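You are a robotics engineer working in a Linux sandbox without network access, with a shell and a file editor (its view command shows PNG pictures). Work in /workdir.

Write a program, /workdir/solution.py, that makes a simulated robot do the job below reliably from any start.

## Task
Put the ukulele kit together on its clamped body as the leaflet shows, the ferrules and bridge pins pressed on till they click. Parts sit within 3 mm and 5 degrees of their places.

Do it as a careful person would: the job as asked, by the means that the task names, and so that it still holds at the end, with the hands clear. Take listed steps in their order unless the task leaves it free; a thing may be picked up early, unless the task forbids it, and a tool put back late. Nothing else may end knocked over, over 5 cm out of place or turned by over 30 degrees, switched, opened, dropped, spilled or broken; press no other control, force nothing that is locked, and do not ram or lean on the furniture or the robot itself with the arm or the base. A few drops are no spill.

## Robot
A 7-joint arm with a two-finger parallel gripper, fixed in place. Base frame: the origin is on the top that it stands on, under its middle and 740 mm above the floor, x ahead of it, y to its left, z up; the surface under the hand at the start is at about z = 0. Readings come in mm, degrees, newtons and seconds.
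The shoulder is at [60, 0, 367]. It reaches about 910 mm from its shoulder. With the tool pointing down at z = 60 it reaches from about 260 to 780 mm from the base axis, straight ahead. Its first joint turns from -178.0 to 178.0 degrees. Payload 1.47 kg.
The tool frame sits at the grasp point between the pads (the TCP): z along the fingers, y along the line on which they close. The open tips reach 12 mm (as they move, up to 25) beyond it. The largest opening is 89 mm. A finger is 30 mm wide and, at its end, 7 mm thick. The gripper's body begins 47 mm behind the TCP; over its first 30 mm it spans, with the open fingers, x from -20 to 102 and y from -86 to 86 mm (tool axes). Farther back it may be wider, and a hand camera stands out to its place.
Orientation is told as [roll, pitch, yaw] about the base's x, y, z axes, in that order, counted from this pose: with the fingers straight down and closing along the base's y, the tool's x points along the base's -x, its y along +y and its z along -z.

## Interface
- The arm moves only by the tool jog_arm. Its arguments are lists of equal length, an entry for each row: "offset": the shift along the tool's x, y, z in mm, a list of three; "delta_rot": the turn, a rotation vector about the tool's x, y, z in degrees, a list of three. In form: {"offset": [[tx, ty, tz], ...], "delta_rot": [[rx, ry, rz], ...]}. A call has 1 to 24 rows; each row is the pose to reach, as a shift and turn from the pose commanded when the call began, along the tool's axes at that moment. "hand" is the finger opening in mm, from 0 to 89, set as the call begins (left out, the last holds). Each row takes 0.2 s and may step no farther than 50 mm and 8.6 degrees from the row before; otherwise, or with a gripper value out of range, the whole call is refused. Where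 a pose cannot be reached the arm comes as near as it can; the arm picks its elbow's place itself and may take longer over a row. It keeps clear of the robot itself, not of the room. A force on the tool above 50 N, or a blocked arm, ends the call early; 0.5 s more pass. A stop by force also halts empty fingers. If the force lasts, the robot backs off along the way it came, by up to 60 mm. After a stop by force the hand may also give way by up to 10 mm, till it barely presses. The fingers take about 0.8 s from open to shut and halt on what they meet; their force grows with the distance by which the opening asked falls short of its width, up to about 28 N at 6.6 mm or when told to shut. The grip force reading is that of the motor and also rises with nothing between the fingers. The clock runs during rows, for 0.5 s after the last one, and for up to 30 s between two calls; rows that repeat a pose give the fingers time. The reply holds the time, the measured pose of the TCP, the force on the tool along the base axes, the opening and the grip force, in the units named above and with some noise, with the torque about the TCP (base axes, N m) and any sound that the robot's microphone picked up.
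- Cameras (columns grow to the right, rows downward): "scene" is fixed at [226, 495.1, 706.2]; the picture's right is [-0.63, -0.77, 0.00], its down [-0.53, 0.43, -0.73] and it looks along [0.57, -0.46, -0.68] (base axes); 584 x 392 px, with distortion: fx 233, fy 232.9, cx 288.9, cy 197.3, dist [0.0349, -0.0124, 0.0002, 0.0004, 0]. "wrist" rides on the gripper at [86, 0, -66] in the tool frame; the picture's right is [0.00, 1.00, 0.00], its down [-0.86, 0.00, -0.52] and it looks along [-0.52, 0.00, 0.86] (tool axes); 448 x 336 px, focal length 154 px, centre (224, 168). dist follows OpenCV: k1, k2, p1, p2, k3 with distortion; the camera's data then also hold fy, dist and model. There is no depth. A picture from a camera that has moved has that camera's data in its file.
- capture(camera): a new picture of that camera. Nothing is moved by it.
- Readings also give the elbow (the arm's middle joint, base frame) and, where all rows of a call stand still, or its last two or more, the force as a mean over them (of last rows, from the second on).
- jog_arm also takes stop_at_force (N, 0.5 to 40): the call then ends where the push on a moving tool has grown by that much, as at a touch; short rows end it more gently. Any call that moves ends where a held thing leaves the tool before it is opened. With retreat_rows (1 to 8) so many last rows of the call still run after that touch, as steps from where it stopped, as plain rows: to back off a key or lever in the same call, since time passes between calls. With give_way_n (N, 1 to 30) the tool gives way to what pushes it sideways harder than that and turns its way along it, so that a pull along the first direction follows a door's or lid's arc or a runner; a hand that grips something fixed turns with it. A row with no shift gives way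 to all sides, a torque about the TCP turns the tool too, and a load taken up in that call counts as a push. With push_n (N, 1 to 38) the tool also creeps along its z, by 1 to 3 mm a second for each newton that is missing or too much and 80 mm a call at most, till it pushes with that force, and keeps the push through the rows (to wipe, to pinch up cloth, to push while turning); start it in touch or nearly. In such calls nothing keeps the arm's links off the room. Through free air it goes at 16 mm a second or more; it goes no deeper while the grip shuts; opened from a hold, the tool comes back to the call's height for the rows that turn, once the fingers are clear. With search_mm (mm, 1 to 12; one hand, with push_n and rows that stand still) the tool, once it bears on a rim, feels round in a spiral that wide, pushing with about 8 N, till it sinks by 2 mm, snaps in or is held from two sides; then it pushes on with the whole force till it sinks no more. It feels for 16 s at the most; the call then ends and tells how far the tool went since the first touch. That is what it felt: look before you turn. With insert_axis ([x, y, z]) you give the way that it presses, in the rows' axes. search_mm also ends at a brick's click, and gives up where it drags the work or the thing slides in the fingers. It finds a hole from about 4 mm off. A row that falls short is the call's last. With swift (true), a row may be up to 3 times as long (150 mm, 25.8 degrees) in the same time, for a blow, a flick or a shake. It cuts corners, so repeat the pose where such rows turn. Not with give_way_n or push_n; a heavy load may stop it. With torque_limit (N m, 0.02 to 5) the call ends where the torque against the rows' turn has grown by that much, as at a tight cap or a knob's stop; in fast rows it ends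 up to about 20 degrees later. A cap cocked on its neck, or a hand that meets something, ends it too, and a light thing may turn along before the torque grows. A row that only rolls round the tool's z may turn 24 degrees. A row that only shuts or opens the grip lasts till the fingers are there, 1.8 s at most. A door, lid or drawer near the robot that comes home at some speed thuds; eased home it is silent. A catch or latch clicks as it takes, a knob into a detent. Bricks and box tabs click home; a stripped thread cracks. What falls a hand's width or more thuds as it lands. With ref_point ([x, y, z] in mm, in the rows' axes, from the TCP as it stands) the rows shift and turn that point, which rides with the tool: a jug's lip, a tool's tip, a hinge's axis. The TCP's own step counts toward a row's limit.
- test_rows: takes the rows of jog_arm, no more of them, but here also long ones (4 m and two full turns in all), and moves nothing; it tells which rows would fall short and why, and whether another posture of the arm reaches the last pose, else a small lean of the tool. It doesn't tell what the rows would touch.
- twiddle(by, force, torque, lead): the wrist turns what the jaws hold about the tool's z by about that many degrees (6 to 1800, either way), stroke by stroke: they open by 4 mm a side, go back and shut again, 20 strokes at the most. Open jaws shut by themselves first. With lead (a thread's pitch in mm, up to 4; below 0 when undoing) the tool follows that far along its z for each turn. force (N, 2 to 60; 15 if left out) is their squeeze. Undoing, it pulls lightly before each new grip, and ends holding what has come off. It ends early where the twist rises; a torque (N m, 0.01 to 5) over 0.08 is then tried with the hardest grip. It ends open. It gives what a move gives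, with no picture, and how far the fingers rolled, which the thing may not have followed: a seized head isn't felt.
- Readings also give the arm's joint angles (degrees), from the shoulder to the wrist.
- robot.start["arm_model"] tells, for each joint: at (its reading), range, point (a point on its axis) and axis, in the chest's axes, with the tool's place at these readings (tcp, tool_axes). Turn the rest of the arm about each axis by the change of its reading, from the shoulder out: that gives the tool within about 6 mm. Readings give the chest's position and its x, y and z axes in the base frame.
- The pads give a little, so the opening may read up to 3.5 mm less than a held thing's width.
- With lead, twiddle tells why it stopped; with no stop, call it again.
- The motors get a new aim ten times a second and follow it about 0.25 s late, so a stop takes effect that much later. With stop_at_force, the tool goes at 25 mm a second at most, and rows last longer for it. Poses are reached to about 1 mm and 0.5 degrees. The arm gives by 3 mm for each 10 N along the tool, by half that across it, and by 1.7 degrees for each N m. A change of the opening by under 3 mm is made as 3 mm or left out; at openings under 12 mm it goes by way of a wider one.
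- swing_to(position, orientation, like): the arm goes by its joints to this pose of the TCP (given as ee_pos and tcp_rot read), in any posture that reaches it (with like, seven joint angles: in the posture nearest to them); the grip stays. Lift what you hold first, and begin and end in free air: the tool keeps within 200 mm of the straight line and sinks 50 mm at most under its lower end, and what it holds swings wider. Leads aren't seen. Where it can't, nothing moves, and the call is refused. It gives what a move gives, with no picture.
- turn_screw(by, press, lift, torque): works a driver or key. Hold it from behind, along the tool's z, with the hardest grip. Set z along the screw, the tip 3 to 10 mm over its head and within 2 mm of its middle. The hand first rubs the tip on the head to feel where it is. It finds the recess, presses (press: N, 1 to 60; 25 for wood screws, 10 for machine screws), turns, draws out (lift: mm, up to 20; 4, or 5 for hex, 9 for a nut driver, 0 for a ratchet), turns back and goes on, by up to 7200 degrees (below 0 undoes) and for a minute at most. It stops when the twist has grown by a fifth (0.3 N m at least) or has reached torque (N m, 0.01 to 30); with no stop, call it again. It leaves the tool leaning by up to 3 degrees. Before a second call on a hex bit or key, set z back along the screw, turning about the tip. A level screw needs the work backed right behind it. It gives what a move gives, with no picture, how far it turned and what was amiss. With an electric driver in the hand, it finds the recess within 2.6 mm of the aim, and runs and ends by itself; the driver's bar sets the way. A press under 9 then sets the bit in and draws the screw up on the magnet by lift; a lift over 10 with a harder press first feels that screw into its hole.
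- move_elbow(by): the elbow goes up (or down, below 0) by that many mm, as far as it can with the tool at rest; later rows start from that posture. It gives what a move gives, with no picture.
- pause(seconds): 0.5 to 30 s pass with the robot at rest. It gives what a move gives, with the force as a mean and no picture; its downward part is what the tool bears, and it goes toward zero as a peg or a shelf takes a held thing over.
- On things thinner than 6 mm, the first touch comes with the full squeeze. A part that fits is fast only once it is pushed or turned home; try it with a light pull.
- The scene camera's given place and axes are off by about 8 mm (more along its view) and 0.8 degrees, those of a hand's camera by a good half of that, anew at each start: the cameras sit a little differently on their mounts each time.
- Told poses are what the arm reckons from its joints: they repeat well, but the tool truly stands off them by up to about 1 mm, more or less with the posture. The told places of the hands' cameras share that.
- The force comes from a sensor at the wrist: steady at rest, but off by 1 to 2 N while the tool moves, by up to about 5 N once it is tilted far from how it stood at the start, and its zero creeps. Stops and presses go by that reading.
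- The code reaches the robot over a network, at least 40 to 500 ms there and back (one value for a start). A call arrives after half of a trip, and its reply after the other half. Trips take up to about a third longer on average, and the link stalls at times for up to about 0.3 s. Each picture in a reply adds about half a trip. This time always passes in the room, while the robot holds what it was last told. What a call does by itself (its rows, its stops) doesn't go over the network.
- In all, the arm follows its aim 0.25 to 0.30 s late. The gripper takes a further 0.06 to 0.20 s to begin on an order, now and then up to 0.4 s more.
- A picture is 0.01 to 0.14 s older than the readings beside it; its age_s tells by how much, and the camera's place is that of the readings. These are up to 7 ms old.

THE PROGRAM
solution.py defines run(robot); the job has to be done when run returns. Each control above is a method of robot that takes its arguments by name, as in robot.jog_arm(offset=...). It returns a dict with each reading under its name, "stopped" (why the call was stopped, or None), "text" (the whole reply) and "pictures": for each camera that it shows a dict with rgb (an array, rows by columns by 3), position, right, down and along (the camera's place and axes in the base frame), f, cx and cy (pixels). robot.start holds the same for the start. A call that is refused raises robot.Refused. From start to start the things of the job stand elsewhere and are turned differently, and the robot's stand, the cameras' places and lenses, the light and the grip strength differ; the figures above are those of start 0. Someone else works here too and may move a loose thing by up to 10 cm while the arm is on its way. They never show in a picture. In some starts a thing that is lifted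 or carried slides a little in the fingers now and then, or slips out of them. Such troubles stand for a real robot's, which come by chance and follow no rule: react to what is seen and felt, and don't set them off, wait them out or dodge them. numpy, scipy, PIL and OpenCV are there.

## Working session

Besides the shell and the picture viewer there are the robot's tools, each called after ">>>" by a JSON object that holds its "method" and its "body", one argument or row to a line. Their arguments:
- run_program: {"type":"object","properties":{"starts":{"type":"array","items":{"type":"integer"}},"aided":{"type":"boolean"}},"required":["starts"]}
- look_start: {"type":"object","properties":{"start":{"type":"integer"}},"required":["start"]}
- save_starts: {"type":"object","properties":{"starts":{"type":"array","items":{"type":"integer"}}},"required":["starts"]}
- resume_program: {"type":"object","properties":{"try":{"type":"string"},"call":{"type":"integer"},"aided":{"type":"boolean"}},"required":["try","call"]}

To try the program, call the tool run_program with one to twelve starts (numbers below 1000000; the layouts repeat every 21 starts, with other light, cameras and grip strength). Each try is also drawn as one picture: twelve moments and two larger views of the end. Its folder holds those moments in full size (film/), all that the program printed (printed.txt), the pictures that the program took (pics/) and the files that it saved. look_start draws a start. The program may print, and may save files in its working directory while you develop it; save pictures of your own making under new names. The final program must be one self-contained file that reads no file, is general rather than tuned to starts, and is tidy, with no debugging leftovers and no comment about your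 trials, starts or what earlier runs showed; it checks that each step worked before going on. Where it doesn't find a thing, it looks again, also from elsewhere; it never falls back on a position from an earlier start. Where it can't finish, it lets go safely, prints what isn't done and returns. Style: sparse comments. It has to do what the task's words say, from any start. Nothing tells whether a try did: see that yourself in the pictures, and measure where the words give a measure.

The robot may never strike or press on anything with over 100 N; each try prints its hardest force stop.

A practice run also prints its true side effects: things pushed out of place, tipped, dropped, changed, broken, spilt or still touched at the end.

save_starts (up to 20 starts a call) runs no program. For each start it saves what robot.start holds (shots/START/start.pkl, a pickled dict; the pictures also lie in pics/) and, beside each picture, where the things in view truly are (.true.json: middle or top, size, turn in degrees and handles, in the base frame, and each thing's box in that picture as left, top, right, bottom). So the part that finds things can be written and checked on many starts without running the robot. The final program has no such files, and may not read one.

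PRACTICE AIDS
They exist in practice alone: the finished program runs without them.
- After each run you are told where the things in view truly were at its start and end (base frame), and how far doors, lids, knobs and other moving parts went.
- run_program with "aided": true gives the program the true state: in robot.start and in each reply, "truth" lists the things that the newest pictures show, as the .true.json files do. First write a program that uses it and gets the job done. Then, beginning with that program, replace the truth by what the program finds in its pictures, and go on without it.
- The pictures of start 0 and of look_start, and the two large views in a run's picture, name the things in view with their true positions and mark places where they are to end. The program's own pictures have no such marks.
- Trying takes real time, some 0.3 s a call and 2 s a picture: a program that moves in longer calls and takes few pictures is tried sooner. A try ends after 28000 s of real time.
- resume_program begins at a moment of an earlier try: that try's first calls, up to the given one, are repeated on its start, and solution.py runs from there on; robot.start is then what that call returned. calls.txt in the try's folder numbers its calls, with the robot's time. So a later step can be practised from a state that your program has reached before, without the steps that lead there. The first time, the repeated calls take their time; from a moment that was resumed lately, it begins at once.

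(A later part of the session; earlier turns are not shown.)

```bash
cd /workdir && cat src/p6_job.py | tail -n +331; cat dev_tail.py
```

```text
    def aim_at_seat(self, step):
        """Hovers over the seat and measures it and the held part in the same picture."""
        views = self.peek(self.above(self.seat(step), step.entry + 12), *step.peek)
        if views:
            self.in_hand(step.part, views[0])
        self.travel(self.above(self.seat(step), step.entry + 12))
        views.append(self.arm.look())
        if self.in_hand(step.part, views[-1]) < 0.45 and length_of(step.part) > 60:
            raise Trouble(f"the {step.name} has shifted too far in the fingers")
        base, spread, pivot = self.pose_of(step.base), (1.5, 1.5, 0.7, 0.1, 0.1, 0.3), step.seat[:3, 3]
        fit = refine(step.socket, self.screened(views, step.base), base, spread, pivot=pivot)
        if fit.share < 0.72:
            fit = max([fit] + [refine(step.socket, views, base @ at(x, y), spread, pivot=pivot) for x, y in disc(2.5, 6)[1:]],
                      key=lambda other: other.share)
        note("socket", fit.share, fit.count, fit.doubt[:3], delta(base @ step.seat, fit.pose @ step.seat)); keep(step.name + "_sock", views, held=self.held, base=fit.pose)  #DEV
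        return (fit.pose if fit.share > 0.55 else base) @ step.seat

    def gauge(self, step, seat):
        """Touches the part down beside its socket, to feel the slide that the camera cannot see."""
        arm, start = self.arm, self.above(seat, step.entry + 5)
        aside = (sideways(start, *step.rim) - start)[:3, 3]
        arm.line(at(*aside * np.sign(aside @ seat[:3, 0] + 0.01)) @ start, 4)
        if not arm.touch(11, 2.5):
            raise Trouble(f"the {step.name} is not held as it should be")
        error = self.proud(seat) - step.entry
        note("gauge", error, arm.force)  #DEV
        up, sight, noise = arm.pose[2, :3], self.sight_frame()[:3, 2], np.clip(error, -0.6, 0.8)
        self.hold(step.part, at(*-noise * up - (error - noise) * sight / (up @ sight)) @ self.held)
        arm.shift((0, 0, 6), 3)

    def lower(self, step, seat):
        """Lowers the part in stages, yielding to side forces; False if it does not go in."""
        arm = self.arm
        arm.wait()
        free, clicks = arm.force, arm.clicks
        left, aside, stalls = step.entry + 2.5, seat[:3, 3] - (arm.pose @ self.held)[:3, 3], 0
        for stage in range(14):
            goal = seat.copy()
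            goal[:3, 3] = (arm.pose @ self.held)[:3, 3] + (*aside[:2], -min(8, left + 4))
            arm.nudge(goal @ inv(self.held), 0.8, stop_at_force=3 if step.clicks or not stage else 8)
            arm.wait()
            if length_of(step.part) > 150:
                self.in_hand(step.part, arm.look())
            before, left = left, self.proud(seat)
            note("down", delta(seat, arm.pose @ self.held), (arm.force - free) @ seat[:3, :3])  #DEV
            stalls += 2 if step.part is NECK and left > step.entry - 1.2 else before - left < 1
            if left < 1.4 or stalls == 2 or step.clicks and before - left < 6.5:
                break
            force = (arm.force - free) * (1, 1, 0)
            aside = np.clip(force / 6, -0.5, 0.5) * (np.linalg.norm(force) > 0.6)
        if step.clicks and left > 1.4:
            travel = arm.push(6 if step.part is PIN else 9, free)
            if step.part is PIN and (travel > 0.7 or self.proud(seat) < step.loose) and arm.clicks == clicks:
                arm.push(19, free)
        astray = np.hypot(*(arm.pose @ self.held - seat)[:2, 3]) > 2.6
        return self.proud(seat) < step.loose and not astray or arm.clicks > clicks

    def trial_seats(self, part, seat):
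        """The places to try in turn. Each miss tips the neck or the rosette in the fingers, so they get few."""
        if part is NECK:
            return [seat @ at(x, y) for x, y in NECK_SHIFTS]
        return [sideways(self.above(seat, 0), x - 0.5 * (part is FERRULE), y) @ self.held
                for x, y in TRIAL_SHIFTS[:3 if part is ROSETTE else None]]

    def insert(self, step):
        arm, seat = self.arm, self.aim_at_seat(step)
        if step.rim:
            self.gauge(step, seat)
        for target in self.trial_seats(step.part, seat):
            arm.settle(self.above(target, step.entry + 2.5), self.held[:3, 3])
            note("settled", delta(seat, target)[:2], delta(at(z=step.entry + 2.5) @ seat, arm.pose @ self.held))  #DEV
            if self.lower(step, target):
                self.release()
                self.where[step.name] = step.part, seat
                return
            arm.shift((0, 0, step.entry + 8 - self.proud(seat)), 2)
            self.in_hand(step.part, arm.look())
        raise Trouble(f"the {step.name} would not go in")

    def press(self, step, clicks):
        """Pushes the part home with the fingertips, and checks its height."""
        arm, seat = self.arm, self.pose_of(step.name)
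        arm.fingers(step.presses[0].width)
        hover = at(z=10) @ seat
        if not self.visit([(cost * 1.5, hover @ tool) for cost, _, tool in tools_for(step.presses)], 0.3):
            raise Trouble(f"the {step.name} cannot be pressed")
        arm.settle(arm.aim, (0, 0, 25), 0.35 if step.clicks else 1, 5)
        arm.wait()
        free = arm.force
        arm.touch(14)
        for force in (30, 38) if step.clicks else (6, 22):
            arm.push(force, free)
            height = self.tip_level() - seat[2, 3] + step.presses[0].depth
            note("press", force, arm.width, height)  #DEV
            if (arm.clicks > clicks or height < -3) if step.clicks else height < 1.5:
                break
        if step.part is FERRULE:
            arm.fingers(16)
        arm.shift((0, 0, 45), 9)
        if step.clicks and arm.clicks == clicks:
            raise Trouble(f"the {step.name} did not click")
        if not step.clicks and not -3.5 < height < 2:
            raise Trouble(f"the {step.name} does not sit flush")

    def tip_level(self):
        return apply(self.arm.pose, [(x, 0, tip_depth(self.arm.width)) for x in (15, -15)])[:, 2].min()

    def in_place(self, step, views):
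        """Whether the views show the part in its seat; if so, notes just where."""
        part, seat = step.part, self.seat(step)
        spread = (1, 1, 0.3, 0.1, 0.1, 0.01 if part.symmetry < 180 else 0.5)
        fit = max((refine(part.edges, self.screened(views, step.name), at(z=rise) @ seat, spread)
                   for rise in ((0, 3, 6) if part is PIN else (0,))), key=lambda other: other.share)
        spin = carving_angle(views[-1], fit.pose) if part is ROSETTE else 0
        note("in place", step.name, fit.share, fit.count, delta(seat, fit.pose), spin); keep(step.name + "_done", views, seat=seat)  #DEV
        if fit.share < 0.55:
            return False
        fits = np.hypot(*(fit.pose - seat)[:2, 3]) < 2.3 and abs(spin + wrap(yaw_of(fit.pose) - yaw_of(seat))) < 3.5
        yaw = yaw_of(seat if part is NECK else fit.pose) + spin
        self.where[step.name] = part, seat if step.clicks and fits else at(*fit.pose[:3, 3], yaw)
        return fits

    def inspect(self, step):
        self.arm.fingers(89)
        views = self.look_round(apply(self.seat(step), middle_of(step.part)), 150 + length_of(step.part) / 3, 2)
        return bool(views) and self.in_place(step, views)

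    def free_hand(self, step):
        """After a mishap: sets down what is still held, and draws the hand back."""
        arm = self.arm
        for _ in range(2):
            if arm.grasp:
                try:
                    arm.shift((0, 0, step.entry + 15), 4)
                    self.put_down(step.name, step.part)
                except Trouble as trouble:
                    note("free hand:", trouble)  #DEV
                    continue
        if arm.grasp:
            arm.touch(arm.pose[2, 3])
        if self.held is not None:
            self.trail[step.name].append(apply(arm.pose @ self.held, middle_of(step.part)))
        self.release()

    def secure(self, step, clicks):
        """Presses the seated part home and checks it."""
        if not (step.clicks and self.arm.clicks > clicks):
            self.press(step, clicks)
        if not step.clicks:
            self.arm.wait()
            if not (self.in_place(step, [self.arm.look()]) or self.inspect(step)):
                raise Trouble(f"the {step.name} is not in its place")
        if step.part is NECK:
            self.true_up(step)

    def true_up(self, step):
        """The dovetail has some play. Measures where the head lies, and draws the neck into line."""
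        arm, seat, head = self.arm, self.seat(step), np.array([-243, 0, HEAD_TOP])
        for again in (True, True, False):
            views = self.screened(self.overlook(apply(seat, head), 150), step.name)
            fits = [refine(HEAD, views, seat @ at(y=y), (1.5, 2, 0.7, 0.1, 0.1, 0.5), pivot=head) for y in (0, -3, 3) if views]
            fit = max(fits, key=lambda other: other.share, default=None)
            if fit is None or fit.share < 0.6:
                return
            aside = apply(inv(seat) @ fit.pose, head)[1]
            note("head", fit.share, fit.count, delta(seat @ at(*head), fit.pose @ at(*head)))  #DEV
            self.where[step.name] = NECK, seat @ at(yaw=np.degrees(aside / head[0]))
            if abs(aside) < DEV.get("true", 1.3) or not again:
                return
            arm.fingers(50)
            if self.visit([(cost, at(z=24) @ seat @ tool) for cost, _, tool in tools_for(NECK_PINCH)], 5):
                arm.settle(at(z=-24) @ arm.aim)
                arm.fingers(0)
                self.release()

    def near_seat(self, step):
        places = [self.centre_of(step.name)] if step.name in self.where else self.trail[step.name][-1:]
        return any(np.linalg.norm(place - apply(self.seat(step), middle_of(step.part))) < 50 for place in places)

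    def take_out(self, step):
        self.pick(step.name, self.choose(step.name, step.part.grips))
        self.arm.shift((0, 0, step.entry), 3)
        self.put_down(step.name, step.part)

    def fit_part(self, step):
        """Fits one part. After a mishap it looks where the part is now, and goes on from there."""
        clicks, troubles, presses = self.arm.clicks, [], 0
        self.missed, self.barred, self.blanks = [], [], []
        while len(troubles) < ATTEMPTS and sum(isinstance(trouble, Missing) for trouble in troubles) < 2:
            try:
                seated = bool(troubles) and self.near_seat(step) and self.inspect(step)
                if seated and presses == 2:
                    self.take_out(step)
                if not seated or presses == 2:
                    presses = 0
                    self.fetch(step, search=bool(troubles) and isinstance(troubles[-1], (Moved, Unreachable)))
                    self.insert(step)
                presses += 1
                return self.secure(step, clicks)
            except Trouble as trouble:
                note("TROUBLE", trouble); print(step.name, "-", trouble)  #DEV
                troubles.append(trouble)
                self.free_hand(step)
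        raise troubles[-1]

    def prepare(self, steps):
        self.arm.shift((0, 0, max(0, 330 - self.arm.pose[2, 3])))
        self.find_body()
        self.calibrate()
        self.survey([NECK, FRETBOARD, BRIDGE, ROSETTE, HOLDER])
        for name, boxes in RESTS.items():
            if name in self.where:
                self.fixtures = self.fixtures + moved(self.pose_of(name), boxes)
        slots = {name: iter(poses) for name, poses in IN_HOLDER.items()}
        self.stock = {step.name: (step.part, next(slots[step.part.name])) for step in steps if step.part.name in slots}

    def make_room(self, steps):
        """Moves those large parts aside that the growing ukulele would shut in."""
        seats, planned = {"body": self.body}, []
        for step in steps:
            name, grips = step.name, any_grips(step.part)
            later = self.choose(name, grips, planned=planned) if planned and name in self.where else None
            if later and later.cost > 15 and (now := self.choose(name, grips)).cost + 6 < later.cost:
                try:
                    self.pick(name, now)
                    self.put_down(name, step.part)
                except Trouble as trouble:
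                    note("TROUBLE", trouble)  #DEV
                    self.free_hand(step)
                with contextlib.suppress(Trouble):
                    self.find(step)
            seats[name] = seats[step.base] @ step.seat
            planned += moved(seats[name], grown(step.part.boxes, 1))

    def assemble(self, steps):
        for step in steps:
            if ONLY and step.name not in ONLY: continue  #DEV
            note("=====", step.name, self.arm.reading["time_s"]); DEV.update(step=step.name, job=self)  #DEV
            self.fit_part(step)
            self.done.add(step.name)

    def check_over(self, steps):
        """Looks once more at the loose parts that nothing covers, and fits again what has shifted."""
        if ONLY: return  #DEV
        note("=====", "check", self.arm.reading["time_s"])  #DEV
        bases = {step.base for step in steps}
        shifted = [step for step in steps if not step.clicks and step.name not in bases and not self.inspect(step)]
        self.done -= {step.name for step in shifted}
        self.assemble(shifted)

    def withdraw(self):
        self.arm.fingers(89)
        self.arm.shift((0, 0, max(0, 260 - self.arm.pose[2, 3])))


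def run(robot):
    job, steps = Job(robot), leaflet()
    try:
        job.prepare(steps)
        note("=====", "room", job.arm.reading["time_s"])  #DEV
        job.make_room(steps)
        job.assemble(steps)
        job.check_over(steps)
    except Trouble as trouble:
        print(f"Stopped: {trouble}.")
    with contextlib.suppress(Trouble):
        job.withdraw()
    undone = [step.name for step in steps if step.name not in job.done]
    print(f"Not done: {', '.join(undone)}." if undone else "The ukulele is put together.")


import pickle, time
np.set_printoptions(suppress=True, precision=2, linewidth=220, floatmode="fixed")
_kept = [0]
DEV = {}
_log = open('log.txt', 'w')
def note(*a):
    print(*[round(float(x), 2) if isinstance(x, (float, np.floating)) else x for x in a], flush=True, file=_log)
def delta(a, b):
    d = inv(a) @ b
    return np.r_[d[:3, 3], rotvec_of(d)]
def keep(name, views, **more):
    out = []
    for v in views:
        d = {k: x for k, x in v.__dict__.items() if k not in ("light", "rgb", "blockers", "hand", "tones")}
        d["rgb"] = v.rgb.astype(np.uint8); d["blockers"] = [tuple(b) for b in v.blockers]; d["hand"] = [tuple(b) for b in v.hand]
        out.append(d)
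    _kept[0] += 1
    pickle.dump(dict(views=out, **more), open(f"k{_kept[0]:03d}_{name.replace(' ', '')}.pkl", "wb"))
def truth_in_hand(arm, held):
    t = _last.get("truth") or []
    if isinstance(t, dict): t = t.get("things", t)
    p = (arm.pose @ held)[:3, 3]
    near = [x for x in t if np.linalg.norm(np.array(x.get("centre", (0, 0, 0))) - p) < 25]
    return [(x["name"], apply(inv(arm.pose), x["centre"]), x.get("tilt"), x.get("foot_top_z")) for x in near], held[:3, 3]
_last = {}
_listen = Arm.listen
def _l(self, reading):
    if reading.get("pictures"): _last.update(reading)
    return _listen(self, reading)
Arm.listen = _l
DROPS = {}
_rng = np.random.default_rng(int(time.time() * 1000) % 100000)
_pick = Job.pick
def _p(self, name, choice):
    part = self.thing(name)[0]
    _pick(self, name, choice)
    force_drop(self, name, part, DROPS.pop(name, None))
def force_drop(self, name, part, mode):
    arm = self.arm
    if mode == "tumble":
        grid = apply(self.body, [(x, y, -60) for x in range(-450, 401, 20) for y in range(-150, 100, 20)])
        rad = np.hypot(*(grid - SHOULDER)[:, :2].T)
        k = np.argmax(np.where(abs(rad - 450) < 130, box_distance(self.obstacles(), grid), -1))
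        tilt = turn(X * 30) if part is NUT else turn(Y * 32)
        self.visit([(0, at(*grid[k][:2], 95, yaw) @ tilt @ DOWN) for yaw in range(0, 360, 20)], 5)
    elif mode == "carry":
        goal = at(z=40) @ self.seat([s for s in leaflet() if s.name == name][0]) @ inv(self.held)
        rows = arcs(arm.route(goal, self.obstacles(), self.points()))
        k = int(_rng.uniform(0, 0.9) * len(rows))
        arm.jog(rows[:k + 1])
    if mode:
        note("DEV drop", mode, arm.pose[:3, 3])
        arm.grasp = None; arm.fingers(min(89, arm.width + 6)); arm.grasp = 200; arm.wait()
Job.pick = _p
def truth_near(p):
    t = _last.get("truth") or []
    return [(x["name"], x["centre"], x.get("yaw"), x.get("tilt")) for x in t if np.linalg.norm(np.array(x.get("centre", (0, 0, 0))) - p) < 32 and x["name"][:4] in ("bras", "brid", "bone")]
```

```bash
cd /workdir && cat src/p3_vision.py
```

```text
# ---------------------------------------------------------------- seeing

def camera_pose(picture):
    pose = at(*picture["position"])
    u, _, vt = np.linalg.svd(np.array([picture["right"], picture["down"], picture["along"]]).T)
    pose[:3, :3] = u @ vt
    return pose


class View:
    """A picture with its camera's pose and the things that are known to block its sight."""

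    def __init__(self, picture, correction=np.eye(4)):
        self.rgb = picture["rgb"].astype(np.float32)
        self.light = (self.rgb / 255) ** 2.2
        self.focal = picture["f"]
        self.centre = np.array([picture["cx"], picture["cy"]]) - 0.5
        self.distortion = picture.get("dist", (0, 0))
        self.size = np.array(self.rgb.shape[1::-1])
        self.told = camera_pose(picture)
        self.pose = self.told @ correction
        self.tool, self.hand, self.blockers, self.tones = None, [], [], {}

    def pixels(self, local):
        flat = local[..., :2] / np.maximum(local[..., 2:], 1)
        r2 = np.minimum((flat ** 2).sum(-1, keepdims=True), 4)
        return flat * (1 + self.distortion[0] * r2 + self.distortion[1] * r2 ** 2) * self.focal + self.centre

    def sees(self, points, margin=3):
        local = apply(inv(self.pose), points)
        uv = self.pixels(local)
        seen = (local[:, 2] > 15) & (uv >= margin).all(1) & (uv <= self.size - 1 - margin).all(1)
        seen[seen] = ~hidden_by(self.blockers, self.pose[:3, 3], points[seen])
        return seen

    def sample(self, image, points):
        uv = self.pixels(apply(inv(self.pose), points)).astype(np.float32)
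        grid = uv.reshape(-1, uv.shape[-2], 2)
        out = cv2.remap(image, grid[..., 0], grid[..., 1], cv2.INTER_LINEAR, borderMode=cv2.BORDER_REPLICATE)
        return out.reshape(*uv.shape[:-1], -1)

    def tone(self, name):
        """How much each pixel looks like that material, by its colour relative to the table top."""
        if name not in self.tones:
            log = np.log(cv2.GaussianBlur(self.rgb, (0, 0), 0.6) + 4)
            hues = np.dstack([log[..., 0] - log[..., 2], log[..., 0] - log[..., 1], log.mean(2)])
            lit = hues[hues[..., 2] > min(3.6, np.median(hues[..., 2]) - 0.01)]
            table = lit[lit[:, 0] < np.percentile(lit[:, 0], 3) + 0.15]
            self.tones[name] = tone_map(hues - np.median(table, axis=0).astype(np.float32), name)
        return self.tones[name]

    def trace(self, group, pose):
        """The visible samples: their points, what lies beyond, their pixels and outward normals in the picture."""
        camera = inv(pose) @ self.pose
        point, along = group["point"], group["along"]
        sight = unit(camera[:3, 3] - point)
        face, wall = (sight * group["face"]).sum(1) > 0, (sight * group["wall"]).sum(1) > 0
        flank = unit(np.cross(along, sight)) * group["radius"][:, None]
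        is_round = group["radius"] != 0
        outward = np.where(is_round[:, None], flank, np.where(face[:, None], group["wall"], group["face"]))
        point = point + flank
        use = (is_round | np.where(group["rim"], face, face != wall)) & self.sees(apply(pose, point), 5)
        point, along, outward, beyond = point[use], along[use], outward[use], group["beyond"][use]
        uv, ahead, beside = (self.pixels(apply(inv(camera), point + 0.1 * way)) for way in (0, along, outward))
        normal = unit(ahead - uv)[:, ::-1] * (-1, 1)
        return point, beyond, uv, normal * np.sign(((beside - uv) * normal).sum(1))[:, None]

    def contrast(self, group, pose, tone):
        """How much more of the tone there is just inside the model's outline than just outside."""
        _, beyond, uv, normal = self.trace(group, pose)
        uv, normal = uv[beyond == EITHER], normal[beyond == EITHER]
        if len(uv) < 10:
            return np.nan
        inside, outside = (map_coordinates(self.tone(tone), (uv + way * normal).T[::-1], order=1) for way in (-2, 2))
        return np.mean(inside - outside)

    def match(self, group, pose, reach):
        """Finds the picture's edge beside each visible sample; errors are in pixels, outwards."""
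        point, beyond, uv, normal = self.trace(group, pose)
        if not len(point):
            return None
        camera, tangent = inv(pose) @ self.pose, normal[:, ::-1] * (-1, 1)
        local = apply(inv(camera), point)
        steps = np.arange(-reach - 2, reach + 2.01, 0.25)
        profile = 0
        for aside in (-0.7, 0, 0.7):
            grid = ((uv + aside * tangent)[:, None] + normal[:, None] * steps[:, None]).astype(np.float32)
            profile = profile + cv2.remap(self.light, grid[..., 0], grid[..., 1], cv2.INTER_CUBIC,
                                          borderMode=cv2.BORDER_REPLICATE) / 3
        fall = -4 * gaussian_filter1d(255 * np.maximum(profile, 0) ** (1 / 2.2), 2.4, axis=1, order=1)
        strength = np.linalg.norm(fall, axis=2)
        peak = np.zeros(strength.shape, bool)
        peak[:, 1:-1] = (strength[:, 1:-1] >= strength[:, 2:]) & (strength[:, 1:-1] > strength[:, :-2])
        merit = strength * peak * (fall.sum(2) * beyond[:, None] >= 0) * (np.abs(steps) <= reach + 0.25)
        rows = np.arange(len(uv))
        best = (merit * np.exp(-0.85 * (steps / reach) ** 2)).argmax(1)

        # Blur mixes light, not grey levels, so the edge is placed in linear light.
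        slope = np.linalg.norm(gaussian_filter1d(profile, 2.4, axis=1, order=1), axis=2)
        near = np.abs(np.arange(len(steps)) - best[:, None]) <= 3
        top = np.clip((slope * near).argmax(1), 1, len(steps) - 2)
        a, b, c = (slope[rows, top + k] for k in (-1, 0, 1))
        error = steps[top] + 0.25 * np.clip(0.5 * (a - c) / np.minimum(a - 2 * b + c, -1e-9), -1, 1)

        pull = np.c_[normal, -(normal * local[:, :2]).sum(1) / local[:, 2]] * self.focal / local[:, 2:]
        contrast = merit[rows, best]
        return Match(error, contrast ** 2 / (contrast ** 2 + 30), np.sign(fall[rows, best].sum(1)),
                     point, pull @ camera[:3, :3].T, -np.c_[pull, np.radians(np.cross(local, pull))])

    def support(self, group, pose, tolerance=0.8):
        """The number of visible samples, and how many of them lie on an edge."""
        found = self.match(group, pose, 2)
        if found is None:
            return 0, 0
        return len(found.error), int(((np.abs(found.error) < tolerance) & (found.weight > 0.35)).sum())


Match = namedtuple("Match", "error weight sign point pull camera_pull")
Fit = namedtuple("Fit", "pose share close count doubt correction")

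LEVEL, ON_TABLE, ASKEW = (3, 3, 0.05, 0.05, 0.05, 10), (8, 8, 1.0, 0.1, 0.1, 5), (8, 8, 8, 5, 5, 5)
FINE, WIDE = (3, 2, 1.5, 1.5), (8, 6, 4, 3, 2, 1.5, 1.5)


def refine(group, views, guess, spread=ON_TABLE, reaches=FINE, pivot=(0, 0, 0), calibrate=False):
    """Fits an edge model to the views. spread is the guess's uncertainty along and about its own axes.

    The arm's reckoning drifts as it moves, so the result holds where the last view was taken.
    With calibrate, the camera's offset on its mount is fitted too.
    """
    apart = [50 if calibrate else gap(view.told, views[-1].told)[0] for view in views]
    slack = np.outer(np.clip(apart, 0.1, 200), (0.005,) * 3 + (0.001,) * 3)
    mount = (5,) * 3 + (0.5,) * 3 if calibrate else (1e-3,) * 6
    prior = np.r_[spread, 0.15, mount, slack.ravel()] ** -2.0
    state, normal = np.zeros(len(prior)), np.diag(prior)
    pivot = np.array(pivot, float)
    poses = [view.pose for view in views]

    def posed():
        for k, view in enumerate(views):
            view.pose = poses[k] @ twist(state[7:13] + state[13 + 6 * k:19 + 6 * k])
        return guess @ at(*pivot) @ twist(state) @ at(*-pivot)

    for reach in reaches:
        pose, rows, errors, weights = posed(), [], [], []
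        for k, view in enumerate(views):
            found = view.match(group, pose, reach)
            if found is not None:
                row = np.zeros((len(found.error), len(prior)))
                row[:, :7] = np.c_[found.pull, np.radians(np.cross(found.point - pivot, found.pull)), found.sign]
                row[:, 7:13] = row[:, 13 + 6 * k:19 + 6 * k] = found.camera_pull
                rows.append(row)
                errors.append(found.error - found.sign * state[6])
                weights.append(found.weight / 0.4 ** 2)
        if not rows:
            break
        rows, errors, weights = np.concatenate(rows), np.concatenate(errors), np.concatenate(weights)
        step = np.zeros(len(prior))
        for scale in reach / np.array([1, 2, 3, 4, 5]):
            weighted = rows.T * (weights / (1 + ((errors - rows @ step) / scale) ** 2))
            normal = weighted @ rows + np.diag(prior)
            step = np.linalg.solve(normal, weighted @ errors - prior * state)
        state += step
    pose = posed()
    count, good = np.sum([view.support(group, pose) for view in views], axis=0)
    close = support(group, views, pose, 0.4)
    for view, original in zip(views, poses):
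        view.pose = original
    return Fit(pose, good / max(count, 1), close, count, np.sqrt(np.diag(np.linalg.inv(normal)))[:6], twist(state[7:13]))


def support(group, views, pose, tolerance=0.8):
    count, good = np.sum([view.support(group, pose, tolerance) for view in views], axis=0)
    return good / max(count, 1)


def measure(part, views, guess, reaches=FINE, pivot=(0, 0, 0)):
    """Fits a part that most likely lies level, but may lie askew."""
    small = part.name in FALLEN
    fit = refine(part.edges, views, level_about(guess, pivot), LEVEL if small else ON_TABLE, reaches, pivot)
    if fit.share < 0.85 and not small:
        other = refine(part.edges, views, guess, ASKEW, reaches[:2] + reaches, pivot)
        rise = np.ptp(np.array(part.outline) @ other.pose[2, :2])
        if other.share > fit.share + 0.06 and rise > 5.5 and other.pose[2, 3] > depth_of(part) - 3:
            return other
    return fit._replace(pose=level_about(fit.pose, pivot))


def tone_map(colours, tone):
    warm, red, bright = np.moveaxis(colours, -1, 0)
    thing, mahogany = ramp(warm, 0.1, 0.35), ramp(red, 0.5, 0.68)
    if tone == "mahogany":
        return mahogany
    if tone == "rosewood":
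        return ramp(warm, 0.2, 0.42) * ramp(warm, 0.95, 0.75) * (0.5 + 0.5 * ramp(bright, 0.1, -0.3))
    if tone == "spruce":
        return 0.5 * ramp(warm - red, 0.1, 0.45) * (1 - mahogany) + 0.5 * ramp(bright, -0.6, 0.4)
    if tone == "maple":
        return thing * (1 - mahogany) * (0.5 + 0.5 * ramp(bright, -0.6, -0.1))
    if tone == "beech":
        return 0.5 * thing + 0.5 * ramp(warm, 0.6, 0.9) * (1 - mahogany)
    if tone == "carving":
        return ramp(cv2.GaussianBlur(np.abs(bright - cv2.GaussianBlur(bright, (0, 0), 2)), (0, 0), 1), 0.02, 0.1)
    if tone == "brass":
        return ramp(warm - red, 0.6, 0.9)
    return ramp(warm, 0.08, 0.2) * ramp(warm, 0.7, 0.55) * ramp(bright, -0.3, 0.1)


def top_view(views, tone, frame, half, cell):
    """The tone on the frame's plane, from whichever view sees each cell best; NaN where none does."""
    u, v = (np.arange(-h, h + 1e-6, cell) for h in half)
    ground = apply(frame, np.stack(np.meshgrid(u, v, [0.0]), -1)[:, :, 0])
    out, best = np.full(ground.shape[:2], np.nan, np.float32), np.full(ground.shape[:2], np.inf)
    for view in views:
        distance = np.linalg.norm(ground - view.pose[:3, 3], axis=2)
        better = view.sees(ground.reshape(-1, 3), 1).reshape(best.shape) & (distance < best)
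        out[better] = view.sample(view.tone(tone), ground)[..., 0][better]
        best[better] = distance[better]
    return out


def candidates(part, views, frame, half, cell=2.0, count=4, margin=10.0):
    """Level poses on the frame's plane where the part's footprint stands out, best first."""
    tone = top_view(views, part.tone, frame, half, cell)
    known = ~np.isnan(tone)
    tone = np.where(known, tone, 0.3).astype(np.float32)
    outline = np.array(part.outline, float)
    middle = (outline.min(0) + outline.max(0)) / 2
    radii = np.linalg.norm(outline - middle, axis=1)
    size = int((radii.max() + margin) / cell) + 2
    is_round = len(outline) > 8 and np.ptp(radii) < 1
    score, angle = np.full(tone.shape, -1.0, np.float32), np.zeros(tone.shape)
    for yaw in np.arange(0, 360, 360 if is_round else np.clip(np.degrees(2.5 * cell / radii.max()), 3, 15)):
        inside = np.zeros((2 * size + 1,) * 2, np.uint8)
        corners = (outline - middle) @ at(yaw=yaw)[:2, :2].T / cell + size
        cv2.fillPoly(inside, [np.round(corners * 16).astype(np.int32)], 1, shift=4)
        around = (cv2.distanceTransform(1 - inside, cv2.DIST_L2, 3) * cell <= margin) & (inside == 0)
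        core = (cv2.distanceTransform(inside, cv2.DIST_L2, 3) * cell <= 2.5 * margin) & (inside == 1)
        response = cv2.filter2D(tone, -1, (core / core.sum() - around / around.sum()).astype(np.float32),
                                borderType=cv2.BORDER_REPLICATE)
        angle[response > score] = yaw
        score = np.maximum(score, response)
    found = []
    for _ in range(count):
        row, column = np.unravel_index(score.argmax(), score.shape)
        pose = frame @ at(column * cell - half[0], row * cell - half[1], 0, angle[row, column]) @ at(*-middle)
        found.append((float(score[row, column]), pose))
        cv2.circle(score, (int(column), int(row)), int(min(radii.max(), 40) / cell) + 1, -1.0, -1)
    return found


def specks(tone, views, frame, half, cell=2.0):
    """How much a small thing of that tone stands out on the frame's plane, in all views that see the place."""
    scores = []
    for view in views:
        picture = top_view([view], tone, frame, half, cell)
        seen = (~np.isnan(picture)).astype(np.float32)
        core, around = (cv2.GaussianBlur(np.nan_to_num(picture), (0, 0), size / cell)
                        / (cv2.GaussianBlur(seen, (0, 0), size / cell) + 1e-6) for size in (2, 10))
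        scores.append(np.where(seen > 0, core - around, np.inf))
    score = np.min(scores, axis=0) * np.where(np.isfinite(scores).sum(0) > 1, 1, 0.6)
    return np.where(np.isfinite(score), score, 0)


def carving_angle(view, pose):
    """How far the rosette's twelve petals are turned from the pose's x axis."""
    radii, angles = np.arange(8, 19.5, 0.5), np.radians(np.arange(0, 360, 2.0))
    points = radii[:, None, None] * np.c_[np.cos(angles), np.sin(angles), 0 * angles]
    grey = view.sample(view.rgb.mean(2), apply(pose, points))[..., 0]
    wave = np.cos(2 * np.pi * (radii - 10.7) / 7.5) @ grey @ np.exp(12j * angles)
    return np.degrees(np.angle(wave)) / 12
```

```bash
cd /workdir && cat src/p2_kit.py src/p2b_steps.py
```

```text
# ---------------------------------------------------------------- edge models of the kit

EITHER, DARKER, LIGHTER = 0, 1, -1
# An edge sample lies between a face and a wall. It shows where just one of them is turned to the
# camera; a rim shows whenever its face does. A radius makes it the flank of a cylinder.
EDGE = np.dtype([("point", float, 3), ("along", float, 3), ("face", float, 3), ("wall", float, 3),
                 ("beyond", int), ("rim", bool), ("radius", float)])


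def edges(point, along, wall, face=Z, beyond=EITHER, rim=False, radius=0.0):
    out = np.zeros(len(point), EDGE)
    for name, value in zip(EDGE.names, (point, along, face, wall, beyond, rim, radius)):
        out[name] = value
    return out


def join(*groups):
    return np.concatenate(groups)


def mirrored(*groups):
    half = join(*groups)
    other = half.copy()
    for name in ("point", "along", "face", "wall"):
        other[name][:, 1] *= -1
    return join(half, other)


def placed(pose, group):
    out = group.copy()
    out["point"] = apply(pose, group["point"])
    for name in ("along", "face", "wall"):
        out[name] = group[name] @ pose[:3, :3].T
    return out


def line(a, b, step):
    a, b = np.array(a, float), np.array(b, float)
    length = np.linalg.norm(b - a)
    end = min(0.3, 1.5 / length)
    return a + np.outer(np.linspace(end, 1 - end, max(2, int(length / step))), b - a)


def path(corners, z=0.0, step=3.0, **kind):
    """Level edges with the part on their left."""
    out = []
    for a, b in zip(corners, corners[1:]):
        along = unit(np.array([b[0] - a[0], b[1] - a[1], 0.0]))
        out.append(edges(line((*a, z), (*b, z), step), along, np.cross(along, Z), **kind))
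    return join(*out)


def oblong(x0, x1, half):
    return [(x0, -half), (x1, -half), (x1, half), (x0, half), (x0, -half)]


def disc(radius, count=24):
    angle = np.linspace(0, 2 * np.pi, count + 1)
    return radius * np.c_[np.cos(angle), np.sin(angle)]


def ring(x, y, z, radius, count, inward=False, **kind):
    out = np.c_[disc(1, count)[:-1], np.zeros(count)]
    return edges(out * radius + (x, y, z), np.cross(Z, out), -out if inward else out, **kind)


def hole(x, y, z, radius, count=12):
    return ring(x, y, z, radius, count, inward=True, beyond=DARKER, rim=True)


def flanks(x, y, heights, radius, **kind):
    points = [(x, y, z) for z in heights]
    return join(*(edges(points, Z, X, radius=side * radius, **kind) for side in (1, -1)))


def peg(x, y, heights, radius, count=12, **kind):
    low, high = heights
    return join(ring(x, y, high, radius, count, **kind), ring(x, y, low, radius, count, face=-Z, **kind),
                flanks(x, y, np.linspace(low, high, 6)[1:-1], radius, **kind))


def lathe(profile, count=16):
    """The outline of a turned part; its (radius, z) profile runs from the top down."""
    profile = np.array(profile, float)
    normals = unit(np.diff(profile, axis=0))[:, ::-1] * (-1, 1)
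    out = np.c_[disc(1, count)[:-1], np.zeros(count)]
    groups = [edges(out * r + Z * z, np.cross(Z, out), out * b[0] + Z * b[1], face=out * a[0] + Z * a[1])
              for (r, z), a, b in zip(profile[1:-1], normals, normals[1:])]
    for a, b, normal in zip(profile, profile[1:], normals):
        if normal[0] > 0.95:
            groups += [flanks(0, 0, [z], r) for r, z in np.linspace(a, b, int((a[1] - b[1]) / 1.5) + 2)[1:-1]]
    return join(*groups)


def block(half_x, half_y, height, step, **kind):
    corners = oblong(-half_x, half_x, half_y)
    uprights = [edges(line((x, y, 0), (x, y, -height), step), Z, np.sign(y) * Y, face=np.sign(x) * X, **kind)
                for x, y in corners[:4]]
    return join(path(corners, 0, step, **kind), path(corners, -height, step, face=-Z, **kind), *uprights)


def body_outline():
    """Half of the soundboard's outline, from the tail to the mortise."""
    angles = [0, 8, 16, 25, 33, 41, 50, 60, 72, 85, 100, 115, 128, 138, 146, 153, 160, 167, 174, 180]
    radii = [117.4, 118.2, 119.9, 121.8, 121.5, 118.1, 110.0, 97.7, 79.8, 64.0, 55.6, 56.9, 68.3, 91.9,
             109.1, 117.2, 120.0, 120.1, 119.4, 118.9]
    angle = np.arange(0.5, 174, 1.5)
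    radius = CubicSpline(angles, radii, bc_type="clamped")(angle)
    return np.c_[47 + radius * np.cos(np.radians(angle)), radius * np.sin(np.radians(angle))]


def both_sides(half):
    return np.r_[half, np.array(half)[::-1] * (1, -1)]


def body_edges():
    points = np.pad(body_outline(), ((0, 0), (0, 1)))
    along = unit(np.gradient(points, axis=0))
    return mirrored(edges(points, along, np.cross(along, Z), beyond=DARKER, rim=True))


def stud(x, y, heights):
    return box((x - 2.5, x + 2.5), (y - 2.5, y + 2.5), heights)


def body_boxes():
    corners = body_outline()[np.r_[0:115:7, 115]]
    boxes = [box((-71, 163), (-18, 18), (-66, 0)), box((-62, 155), (-49, 49), (-66, 0)),
             box((68, 140), (-66, 66), (-66, 0)), *(stud(107.1, y, (0, 6)) for y in (34, -34))]
    for side, (a, b) in itertools.product((1, -1), zip(corners, corners[1:])):
        frame = at(a[0], side * a[1], 0, side * np.degrees(np.arctan2(*(b - a)[::-1])))
        boxes.append(box((0, np.linalg.norm(b - a)), (-side, side * 30), (-66, 0), frame))
    return boxes


# ---------------------------------------------------------------- the parts

# The pads meet the part at x, y and reach depth below its top. The camera is on the side of yaw, and the
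# pads' middle lies aside of the part in that direction. A lean tips the camera up. If leans are
# given, the part is taken at the first; at a second it is let go, so that it tips over.
Grip = namedtuple("Grip", "x y depth yaw width aside cost leans", defaults=(0, 0, None))
# outline is the footprint for the coarse search and lies_at the height of the origin in the kit.
# The part is the same again after a turn of symmetry. Spare grips only serve to move it to a better place.
Part = namedtuple("Part", "name edges outline tone lies_at boxes symmetry grips spare", defaults=(360, (), ()))
ALL_ROUND = range(0, 360, 30)


def both_ways(x, y, depth, yaw, width, cost=0):
    return [Grip(x, y, depth, yaw + half, width, 0, cost) for half in (0, 180)]


MORTISE = mirrored(path([(-72.5, 7.42), (-55.02, 11.46), (-55.02, 0)], step=2, beyond=DARKER, rim=True))
SOUND_HOLE = hole(0, 0, 0, 22.9, 40)
BODY_DOWELS = join(*(flanks(107.1, y, np.arange(1, 6, 0.7), 2.5) for y in (34, -34)))
BODY = Part("body", join(body_edges(), MORTISE, SOUND_HOLE), both_sides(body_outline()), "spruce", 65.7, body_boxes())
JIG = [box((-70, 177), (-91, 91), (-66, -56.7)), box((-375, -70), (-40, 40), (-66, -56.7)),
       box((8, 42), (-87, 87), (-66, -35)), box((-372, -350), (-32, 32), (-66, -18))]

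POSTS = [(x, y) for x in (-263.6, -221.5) for y in (17.1, -17.1)]
NECK_DOWELS = (-26.3, -126.3)
HEAD_TOP, POST_TOP = -7.0, 8.2
HEAD_HALF = [(-185, 19), (-197.3, 28), (-287.5, 31), (-296.5, 23), (-296.5, 0)]
HEAD = join(mirrored(path(HEAD_HALF, HEAD_TOP, 2.5)),
            *(ring(x, y, POST_TOP, 2.25, 10, beyond=DARKER, rim=True) for x, y in POSTS))
SHAFT = join(mirrored(path([(0, 21.5), (-178, 17.4)])),
             *(peg(x, 0, (0, 3), 2.45, 16, beyond=DARKER) for x in NECK_DOWELS))
HEEL = mirrored(path([(17, 0), (17, 11), (0, 7), (0, 21.5)], step=2))
NECK = Part("neck", join(HEAD, SHAFT, HEEL), both_sides([(17, 11), (0, 7), (0, 21.5), (-178, 17.4)] + HEAD_HALF),
            "mahogany", 46.1,
            [box((0, 17), (-11, 11), (-40, 0)), box((-30, 0), (-21, 21), (-40, 0)),
             box((-185, -30), (-19, 19), (-20, 0)), box((-297, -185), (-30, 30), (-20, HEAD_TOP)),
             *(box((x - 3, x + 14), (y * 1.7, y * 3), (-30, -11)) for x, y in POSTS),
             *(stud(x, y, (HEAD_TOP, POST_TOP)) for x, y in POSTS), *(stud(x, 0, (0, 3)) for x in NECK_DOWELS)],
            360, [Grip(-105, 0, 12, 0, 38.7), Grip(-105, 0, 12, 180, 38.7, cost=6)])
NECK_PINCH = both_ways(-160, 0, 10, 0, 35.6)

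BOARD_CORNERS = [(-104.5, -17.5), (104.5, -22.4), (104.5, 22.4), (-104.5, 17.5), (-104.5, -17.5)]
BOARD_HOLES = join(hole(-58.6, 0, 0, 2.65, 16), hole(41.4, 0, 0, 2.65, 16))
FRETS = join(*(path([(x + 0.7 * side, -15 * side), (x + 0.7 * side, 15 * side)], 0.9, 6, beyond=DARKER, rim=True)
               for x in 240.5 - 345 * 2 ** (-np.arange(1, 16) / 12) for side in (1, -1)))
BOARD_BLANK = join(path(BOARD_CORNERS), BOARD_HOLES)
FRETBOARD = Part("fretboard", join(BOARD_BLANK, FRETS), BOARD_CORNERS, "rosewood", 16.6,
                 [box((-104, 104), (-21, 21), (-4.5, 0))], 360, both_ways(-8.6, 0, 5.1, 0, 40),
                 both_ways(-55, 0, 5.1, 0, 37.5) + both_ways(55, 0, 5.1, 0, 42.5))

PIN_HOLES = [(7.0, y) for y in (21, 7, -7, -21)]
SLOT = path(oblong(-9.35, -5.6, 27.5)[::-1], step=2.5, beyond=DARKER, rim=True)
BRIDGE_BLANK = join(path(oblong(-15, 15, 42)), hole(0, 34, 0, 2.77), hole(0, -34, 0, 2.77),
                    *(hole(x, y, 0, 2.2, 10) for x, y in PIN_HOLES))
BRIDGE = Part("bridge", join(BRIDGE_BLANK, SLOT), oblong(-15, 15, 42), "rosewood", 9.0,
              [box((-15, 15), (-42, 42), (-9, 0))], 360, both_ways(0, 0, 7.5, 90, 29.5) + both_ways(0, 0, 7.5, 0, 84, 3),
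              both_ways(0, 36, 8, 90, 29.5) + both_ways(0, -36, 8, 90, 29.5))

ROSETTE = Part("rosette", join(ring(0, 0, 0, 26.85, 60), ring(0, 0, -5, 26.85, 60, face=-Z)), disc(27), "maple",
               11.6, [box((-25, 25), (-10, 10), (-11.6, 0), at(yaw=yaw)) for yaw in range(0, 180, 45)],
               30, both_ways(0, 0, 5.2, 0, 53.8))
ROSETTE_BACK = join(ring(0, 0, 0, 21.1, 50, rim=True), ring(0, 0, -6.6, 26.85, 60, rim=True),
                    ring(0, 0, -11.6, 26.85, 60, face=-Z))

NUT = Part("nut", block(2.95, 17.45, 10.2, 1.5), oblong(-2.95, 2.95, 17.45), "bone", 10.2,
           [box((-3, 3), (-17.5, 17.5), (-10.2, 0))], 180, both_ways(0, 0, 5.2, 90, 5.9),
           both_ways(0, 12, 6, 90, 5.9) + both_ways(0, 0, 6, 0, 34.9))
SADDLE = Part("saddle", block(1.5, 26.9, 12, 1.5), oblong(-1.5, 1.5, 26.9), "bone", 12.0,
              [box((-1.5, 1.5), (-27, 27), (-12, 0))], 180,
              [Grip(0, 0, 6.3, 0, 53.8, -7), Grip(0, 0, 6.3, 180, 53.8, 7), *both_ways(0, 0, 6.3, 0, 53.8, 2)],
              both_ways(0, 0, 7, 90, 3) + both_ways(0, 23, 6, 90, 3))
FERRULE_SHELL = join(lathe([(0, 0), (5.3, 0), (5.95, -1.2), (5.95, -7.5)], 20), lathe([(6.8, -8), (6.8, -9), (0, -9)], 20))
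FERRULE = Part("ferrule", join(FERRULE_SHELL, hole(0, 0, 0, 3, 16)), disc(6.3), "brass", 9.0,
               [box((-6.2, 6.2), (-6.2, 6.2), (-9, 0))], 15, [Grip(0, 0, 6.8, yaw, 13.2) for yaw in ALL_ROUND])
PIN = Part("bridge pin", join(lathe([(0, 0), (2.9, 0), (4, -1.5), (4, -9)]), hole(0, 0, 0, 1.5, 8),
                              lathe([(2, -13), (2, -17.3), (1.4, -18.3), (0, -18.3)])),
           disc(4.15), "bone", 18.5, [box((-4, 4), (-4, 4), (-9.5, 0)), box((-1.5, 1.5), (-1.5, 1.5), (-18.5, -9.5))],
           15, [Grip(0, 0, 7, 90, 8.3, -8), Grip(0, 0, 7, 270, 8.3, 8)])

INSET = path(oblong(46, 108, 36), 3.3, beyond=LIGHTER)
HOLDER = Part("parts holder", join(path(oblong(-114, 114, 42)), INSET), oblong(-114, 114, 42), "beech", 13.0,
              [box((-114, 114), (-42, 42), (-13, 0)), box((46, 108), (-36, 36), (0, 3.3))])
IN_HOLDER = {"ferrule": [at(x, y, 9.1) for x in (-18, 18) for y in (20, -20)],
             "bridge pin": [at(x, y, 10.3) for x in (-58, -94) for y in (20, -20)],
             "nut": [at(58, 0, 10.2)], "saddle": [at(96, 0, 12)]}
# The neck and the fretboard lie on rests, which stay behind.
RESTS = {"neck": [box((-305, 22), (-25, 25), (-46, -40)), box((-305, -255), (-25, 25), (-40, -18))],
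         "fretboard": [box((-75, 75), (-16, 16), (-16.6, -4.6))]}


def middle_of(part):
    return np.r_[(np.min(part.outline, 0) + np.max(part.outline, 0)) / 2, 0]


def length_of(part):
    return np.ptp(part.outline, axis=0).max()


def depth_of(part):
    return max(np.abs(b.pose[2, :3]) @ b.half - b.pose[2, 3] for b in part.boxes)


def side_lie(part):
    """The upright part's frame as seen from the fallen one's, whose x runs from its top to its foot."""
    return at(-depth_of(part) / 2, 0, -np.max(part.outline, 0)[0]) @ turn(Y * -90)


def fallen(part, grips):
    thickness, width = np.ptp(part.outline, axis=0)
    height, boxes = depth_of(part), moved(side_lie(part), part.boxes)
    spare = (both_ways(boxes[0].pose[0, 3], 0, thickness - 0.4, 0, width)
             + both_ways(0, 0, thickness - 0.4, 90, height, 1))
    return Part(part.name, placed(side_lie(part), part.edges), oblong(-height / 2, height / 2, width / 2), part.tone,
                thickness, boxes, 180 if part.symmetry == 180 else 360, grips, spare)


def corner_grips(x, depth, width):
    return [Grip(x, 0, depth, 0, width, 15, cost, (lean,)) for cost, lean in ((-8, 52), (-5, 46), (-2, 40))]


FALLEN = {lie.name: lie for lie in (
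    fallen(FERRULE._replace(edges=FERRULE_SHELL),
           [Grip(0, 0, 11.8, 180, 13.2, -3, 0, (-16, 34)), Grip(0, 0, 11.8, 0, 13.2, 5, 1, (20, -30))]),
    fallen(PIN, [Grip(-6, 0, 7.9, 180, 8.3, 11.75)]),
    fallen(NUT, corner_grips(-2.6, 5.7, 34.9)),
    fallen(SADDLE, corner_grips(-3, 2.9, 53.8)))}
# A fallen pin swings upright about this point between the pads, while its shank bears on the body's side.
PIN_PIVOT, PIN_CONTACT = np.array([-6.25, 0, -4.15]), np.array([15, 0, 1])


def inverted(part, grips):
    over = at(z=-depth_of(part)) @ turn(X * 180)
    return part._replace(edges=placed(over, part.edges), boxes=moved(over, part.boxes), grips=grips,
                         spare=[grips[0]._replace(aside=0, leans=None)])


UPSIDE_DOWN = {lie.name: lie for lie in (
    inverted(FERRULE._replace(edges=join(FERRULE_SHELL, ring(0, 0, -9, 3, 16, inward=True, face=-Z, beyond=DARKER, rim=True))),
             [Grip(0, 0, 8.3, 0, 13.2, -6, 0, (-28, 38))]),
    inverted(PIN, [Grip(0, 0, 16, 0, 8.3, 8, 0, (0, 40))]))}


def overturned(part, underside, grips):
    spare = [grip._replace(depth=grips[0].depth) for grip in (*part.grips, *part.spare)]
    return part._replace(edges=underside, grips=grips, spare=spare)


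# These are taken by one end, swung past the upright and let go, so that they tip over onto their other face.
FACE_DOWN = {lie.name: lie for lie in (
    overturned(FRETBOARD, BOARD_BLANK, [Grip(98, 0, 4.6, 0, 44.6, -11, 0, (-22, 80))]),
    overturned(BRIDGE, BRIDGE_BLANK, [Grip(0, y, 8, yaw, 29.5, -10, 0, (-28, 78)) for y, yaw in ((36, 90), (-36, 270))]),
    overturned(ROSETTE._replace(symmetry=15), ROSETTE_BACK, [Grip(0, 0, 11, 0, 53.8, -11, 0, (-33, 65))]))}


def any_grips(part):
    """Grips that will do to move the part to a better place."""
    plain = [] if part is FALLEN.get(part.name) else [grip for grip in part.grips if not grip.leans]
    return [grip._replace(aside=aside, cost=grip.cost + abs(aside) / 10)
            for grip in [*plain[:2 if part.symmetry < 30 else None], *part.spare] for aside in (0, 11, -11)]


def body_rims():
    """Frames on the soundboard's edge where it bulges most, with x pointing outwards."""
    points = body_outline()
    along = np.gradient(points, axis=0)
    rims = [(*points[k], np.degrees(np.arctan2(-along[k, 0], along[k, 1]))) for k in np.r_[2:43:4, 90:103:4]]
    return [at(x, side * y, 0, side * yaw) for x, y, yaw in rims for side in (1, -1)]


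def tool_for(grip, lean=0.0):
    """The tool's pose in the part's frame, and how far the pads' lower corner lies below the pinch."""
    tool = at(yaw=grip.yaw + 180) @ turn(Y * lean) @ DOWN
    tip = tip_depth(grip.width)
    along = -grip.aside if grip.aside else -np.clip(0.8 * lean, -10, 10)
    tool[:3, 3] = np.array([grip.x, grip.y, 0]) - apply(tool, (along, 0, tip))
    overhang = -apply(tool, [(15, 0, tip), (-15, 0, tip)])[:, 2].min()
    return at(z=overhang - grip.depth) @ tool, overhang


# ---------------------------------------------------------------- the leaflet's steps

# The seat is told in the frame of the base, where the socket's edges show it. The part meets the base
# at entry above the seat, and is in once it is below loose. peek is the tool's shift that bares the
# socket, and rim the one that puts the part beside it. With presses the fingertips push it home.
Step = namedtuple("Step", "name part base seat socket entry loose peek rim presses clicks", defaults=(False,))


def leaflet():
    steps = [Step("neck", NECK, "body", at(-72.6), BODY.edges, 40, 6, (40, 55), None, both_ways(-4, 0, 0, 0, 0))]
    for k, (x, y) in enumerate(POSTS):
        steps.append(Step(f"ferrule {k + 1}", FERRULE, "neck", at(x, y, HEAD_TOP + 9), HEAD, POST_TOP - HEAD_TOP, 7,
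                          (-60, 0), (0, 5), [Grip(0, 0, 0, yaw, 9) for yaw in ALL_ROUND], True))
    steps += [
        Step("fretboard", FRETBOARD, "neck", at(-67.7, 0, 4.5), NECK.edges, 4, 2.2, (0, 50), None,
             both_ways(-8.6, 0, -0.6, 0, 0)),
        Step("nut", NUT, "fretboard", at(-107.7, 0, 5.7), FRETBOARD.edges, 4.5, 2.8, (-60, 0), (0, 5),
             both_ways(0, 0, 0, 90, 0)),
        Step("rosette", ROSETTE, "body", at(0, 0, 5), BODY.edges, 6.6, 3.2, (-70, 0), (0, 5), both_ways(0, 0, 0, 0, 0)),
        Step("bridge", BRIDGE, "body", at(107.1, 0, 9), join(BODY.edges, BODY_DOWELS), 8, 3, (0, 40), None,
             both_ways(0, 0, 0, 90, 0))]
    for k, (x, y) in enumerate(PIN_HOLES):
        steps.append(Step(f"bridge pin {k + 1}", PIN, "bridge", at(x, y, 9.5), BRIDGE.edges, 9, 7.3, (-60, 0), (0, 5),
                          [grip._replace(depth=0, width=0) for grip in PIN.grips], True))
    steps.append(Step("saddle", SADDLE, "bridge", at(-7.47, 0, 6.5), BRIDGE.edges, 5.5, 3.7, (-60, 0), (6, 0),
                      both_ways(-2, 0, 0, 90, 0)))
    return steps
```

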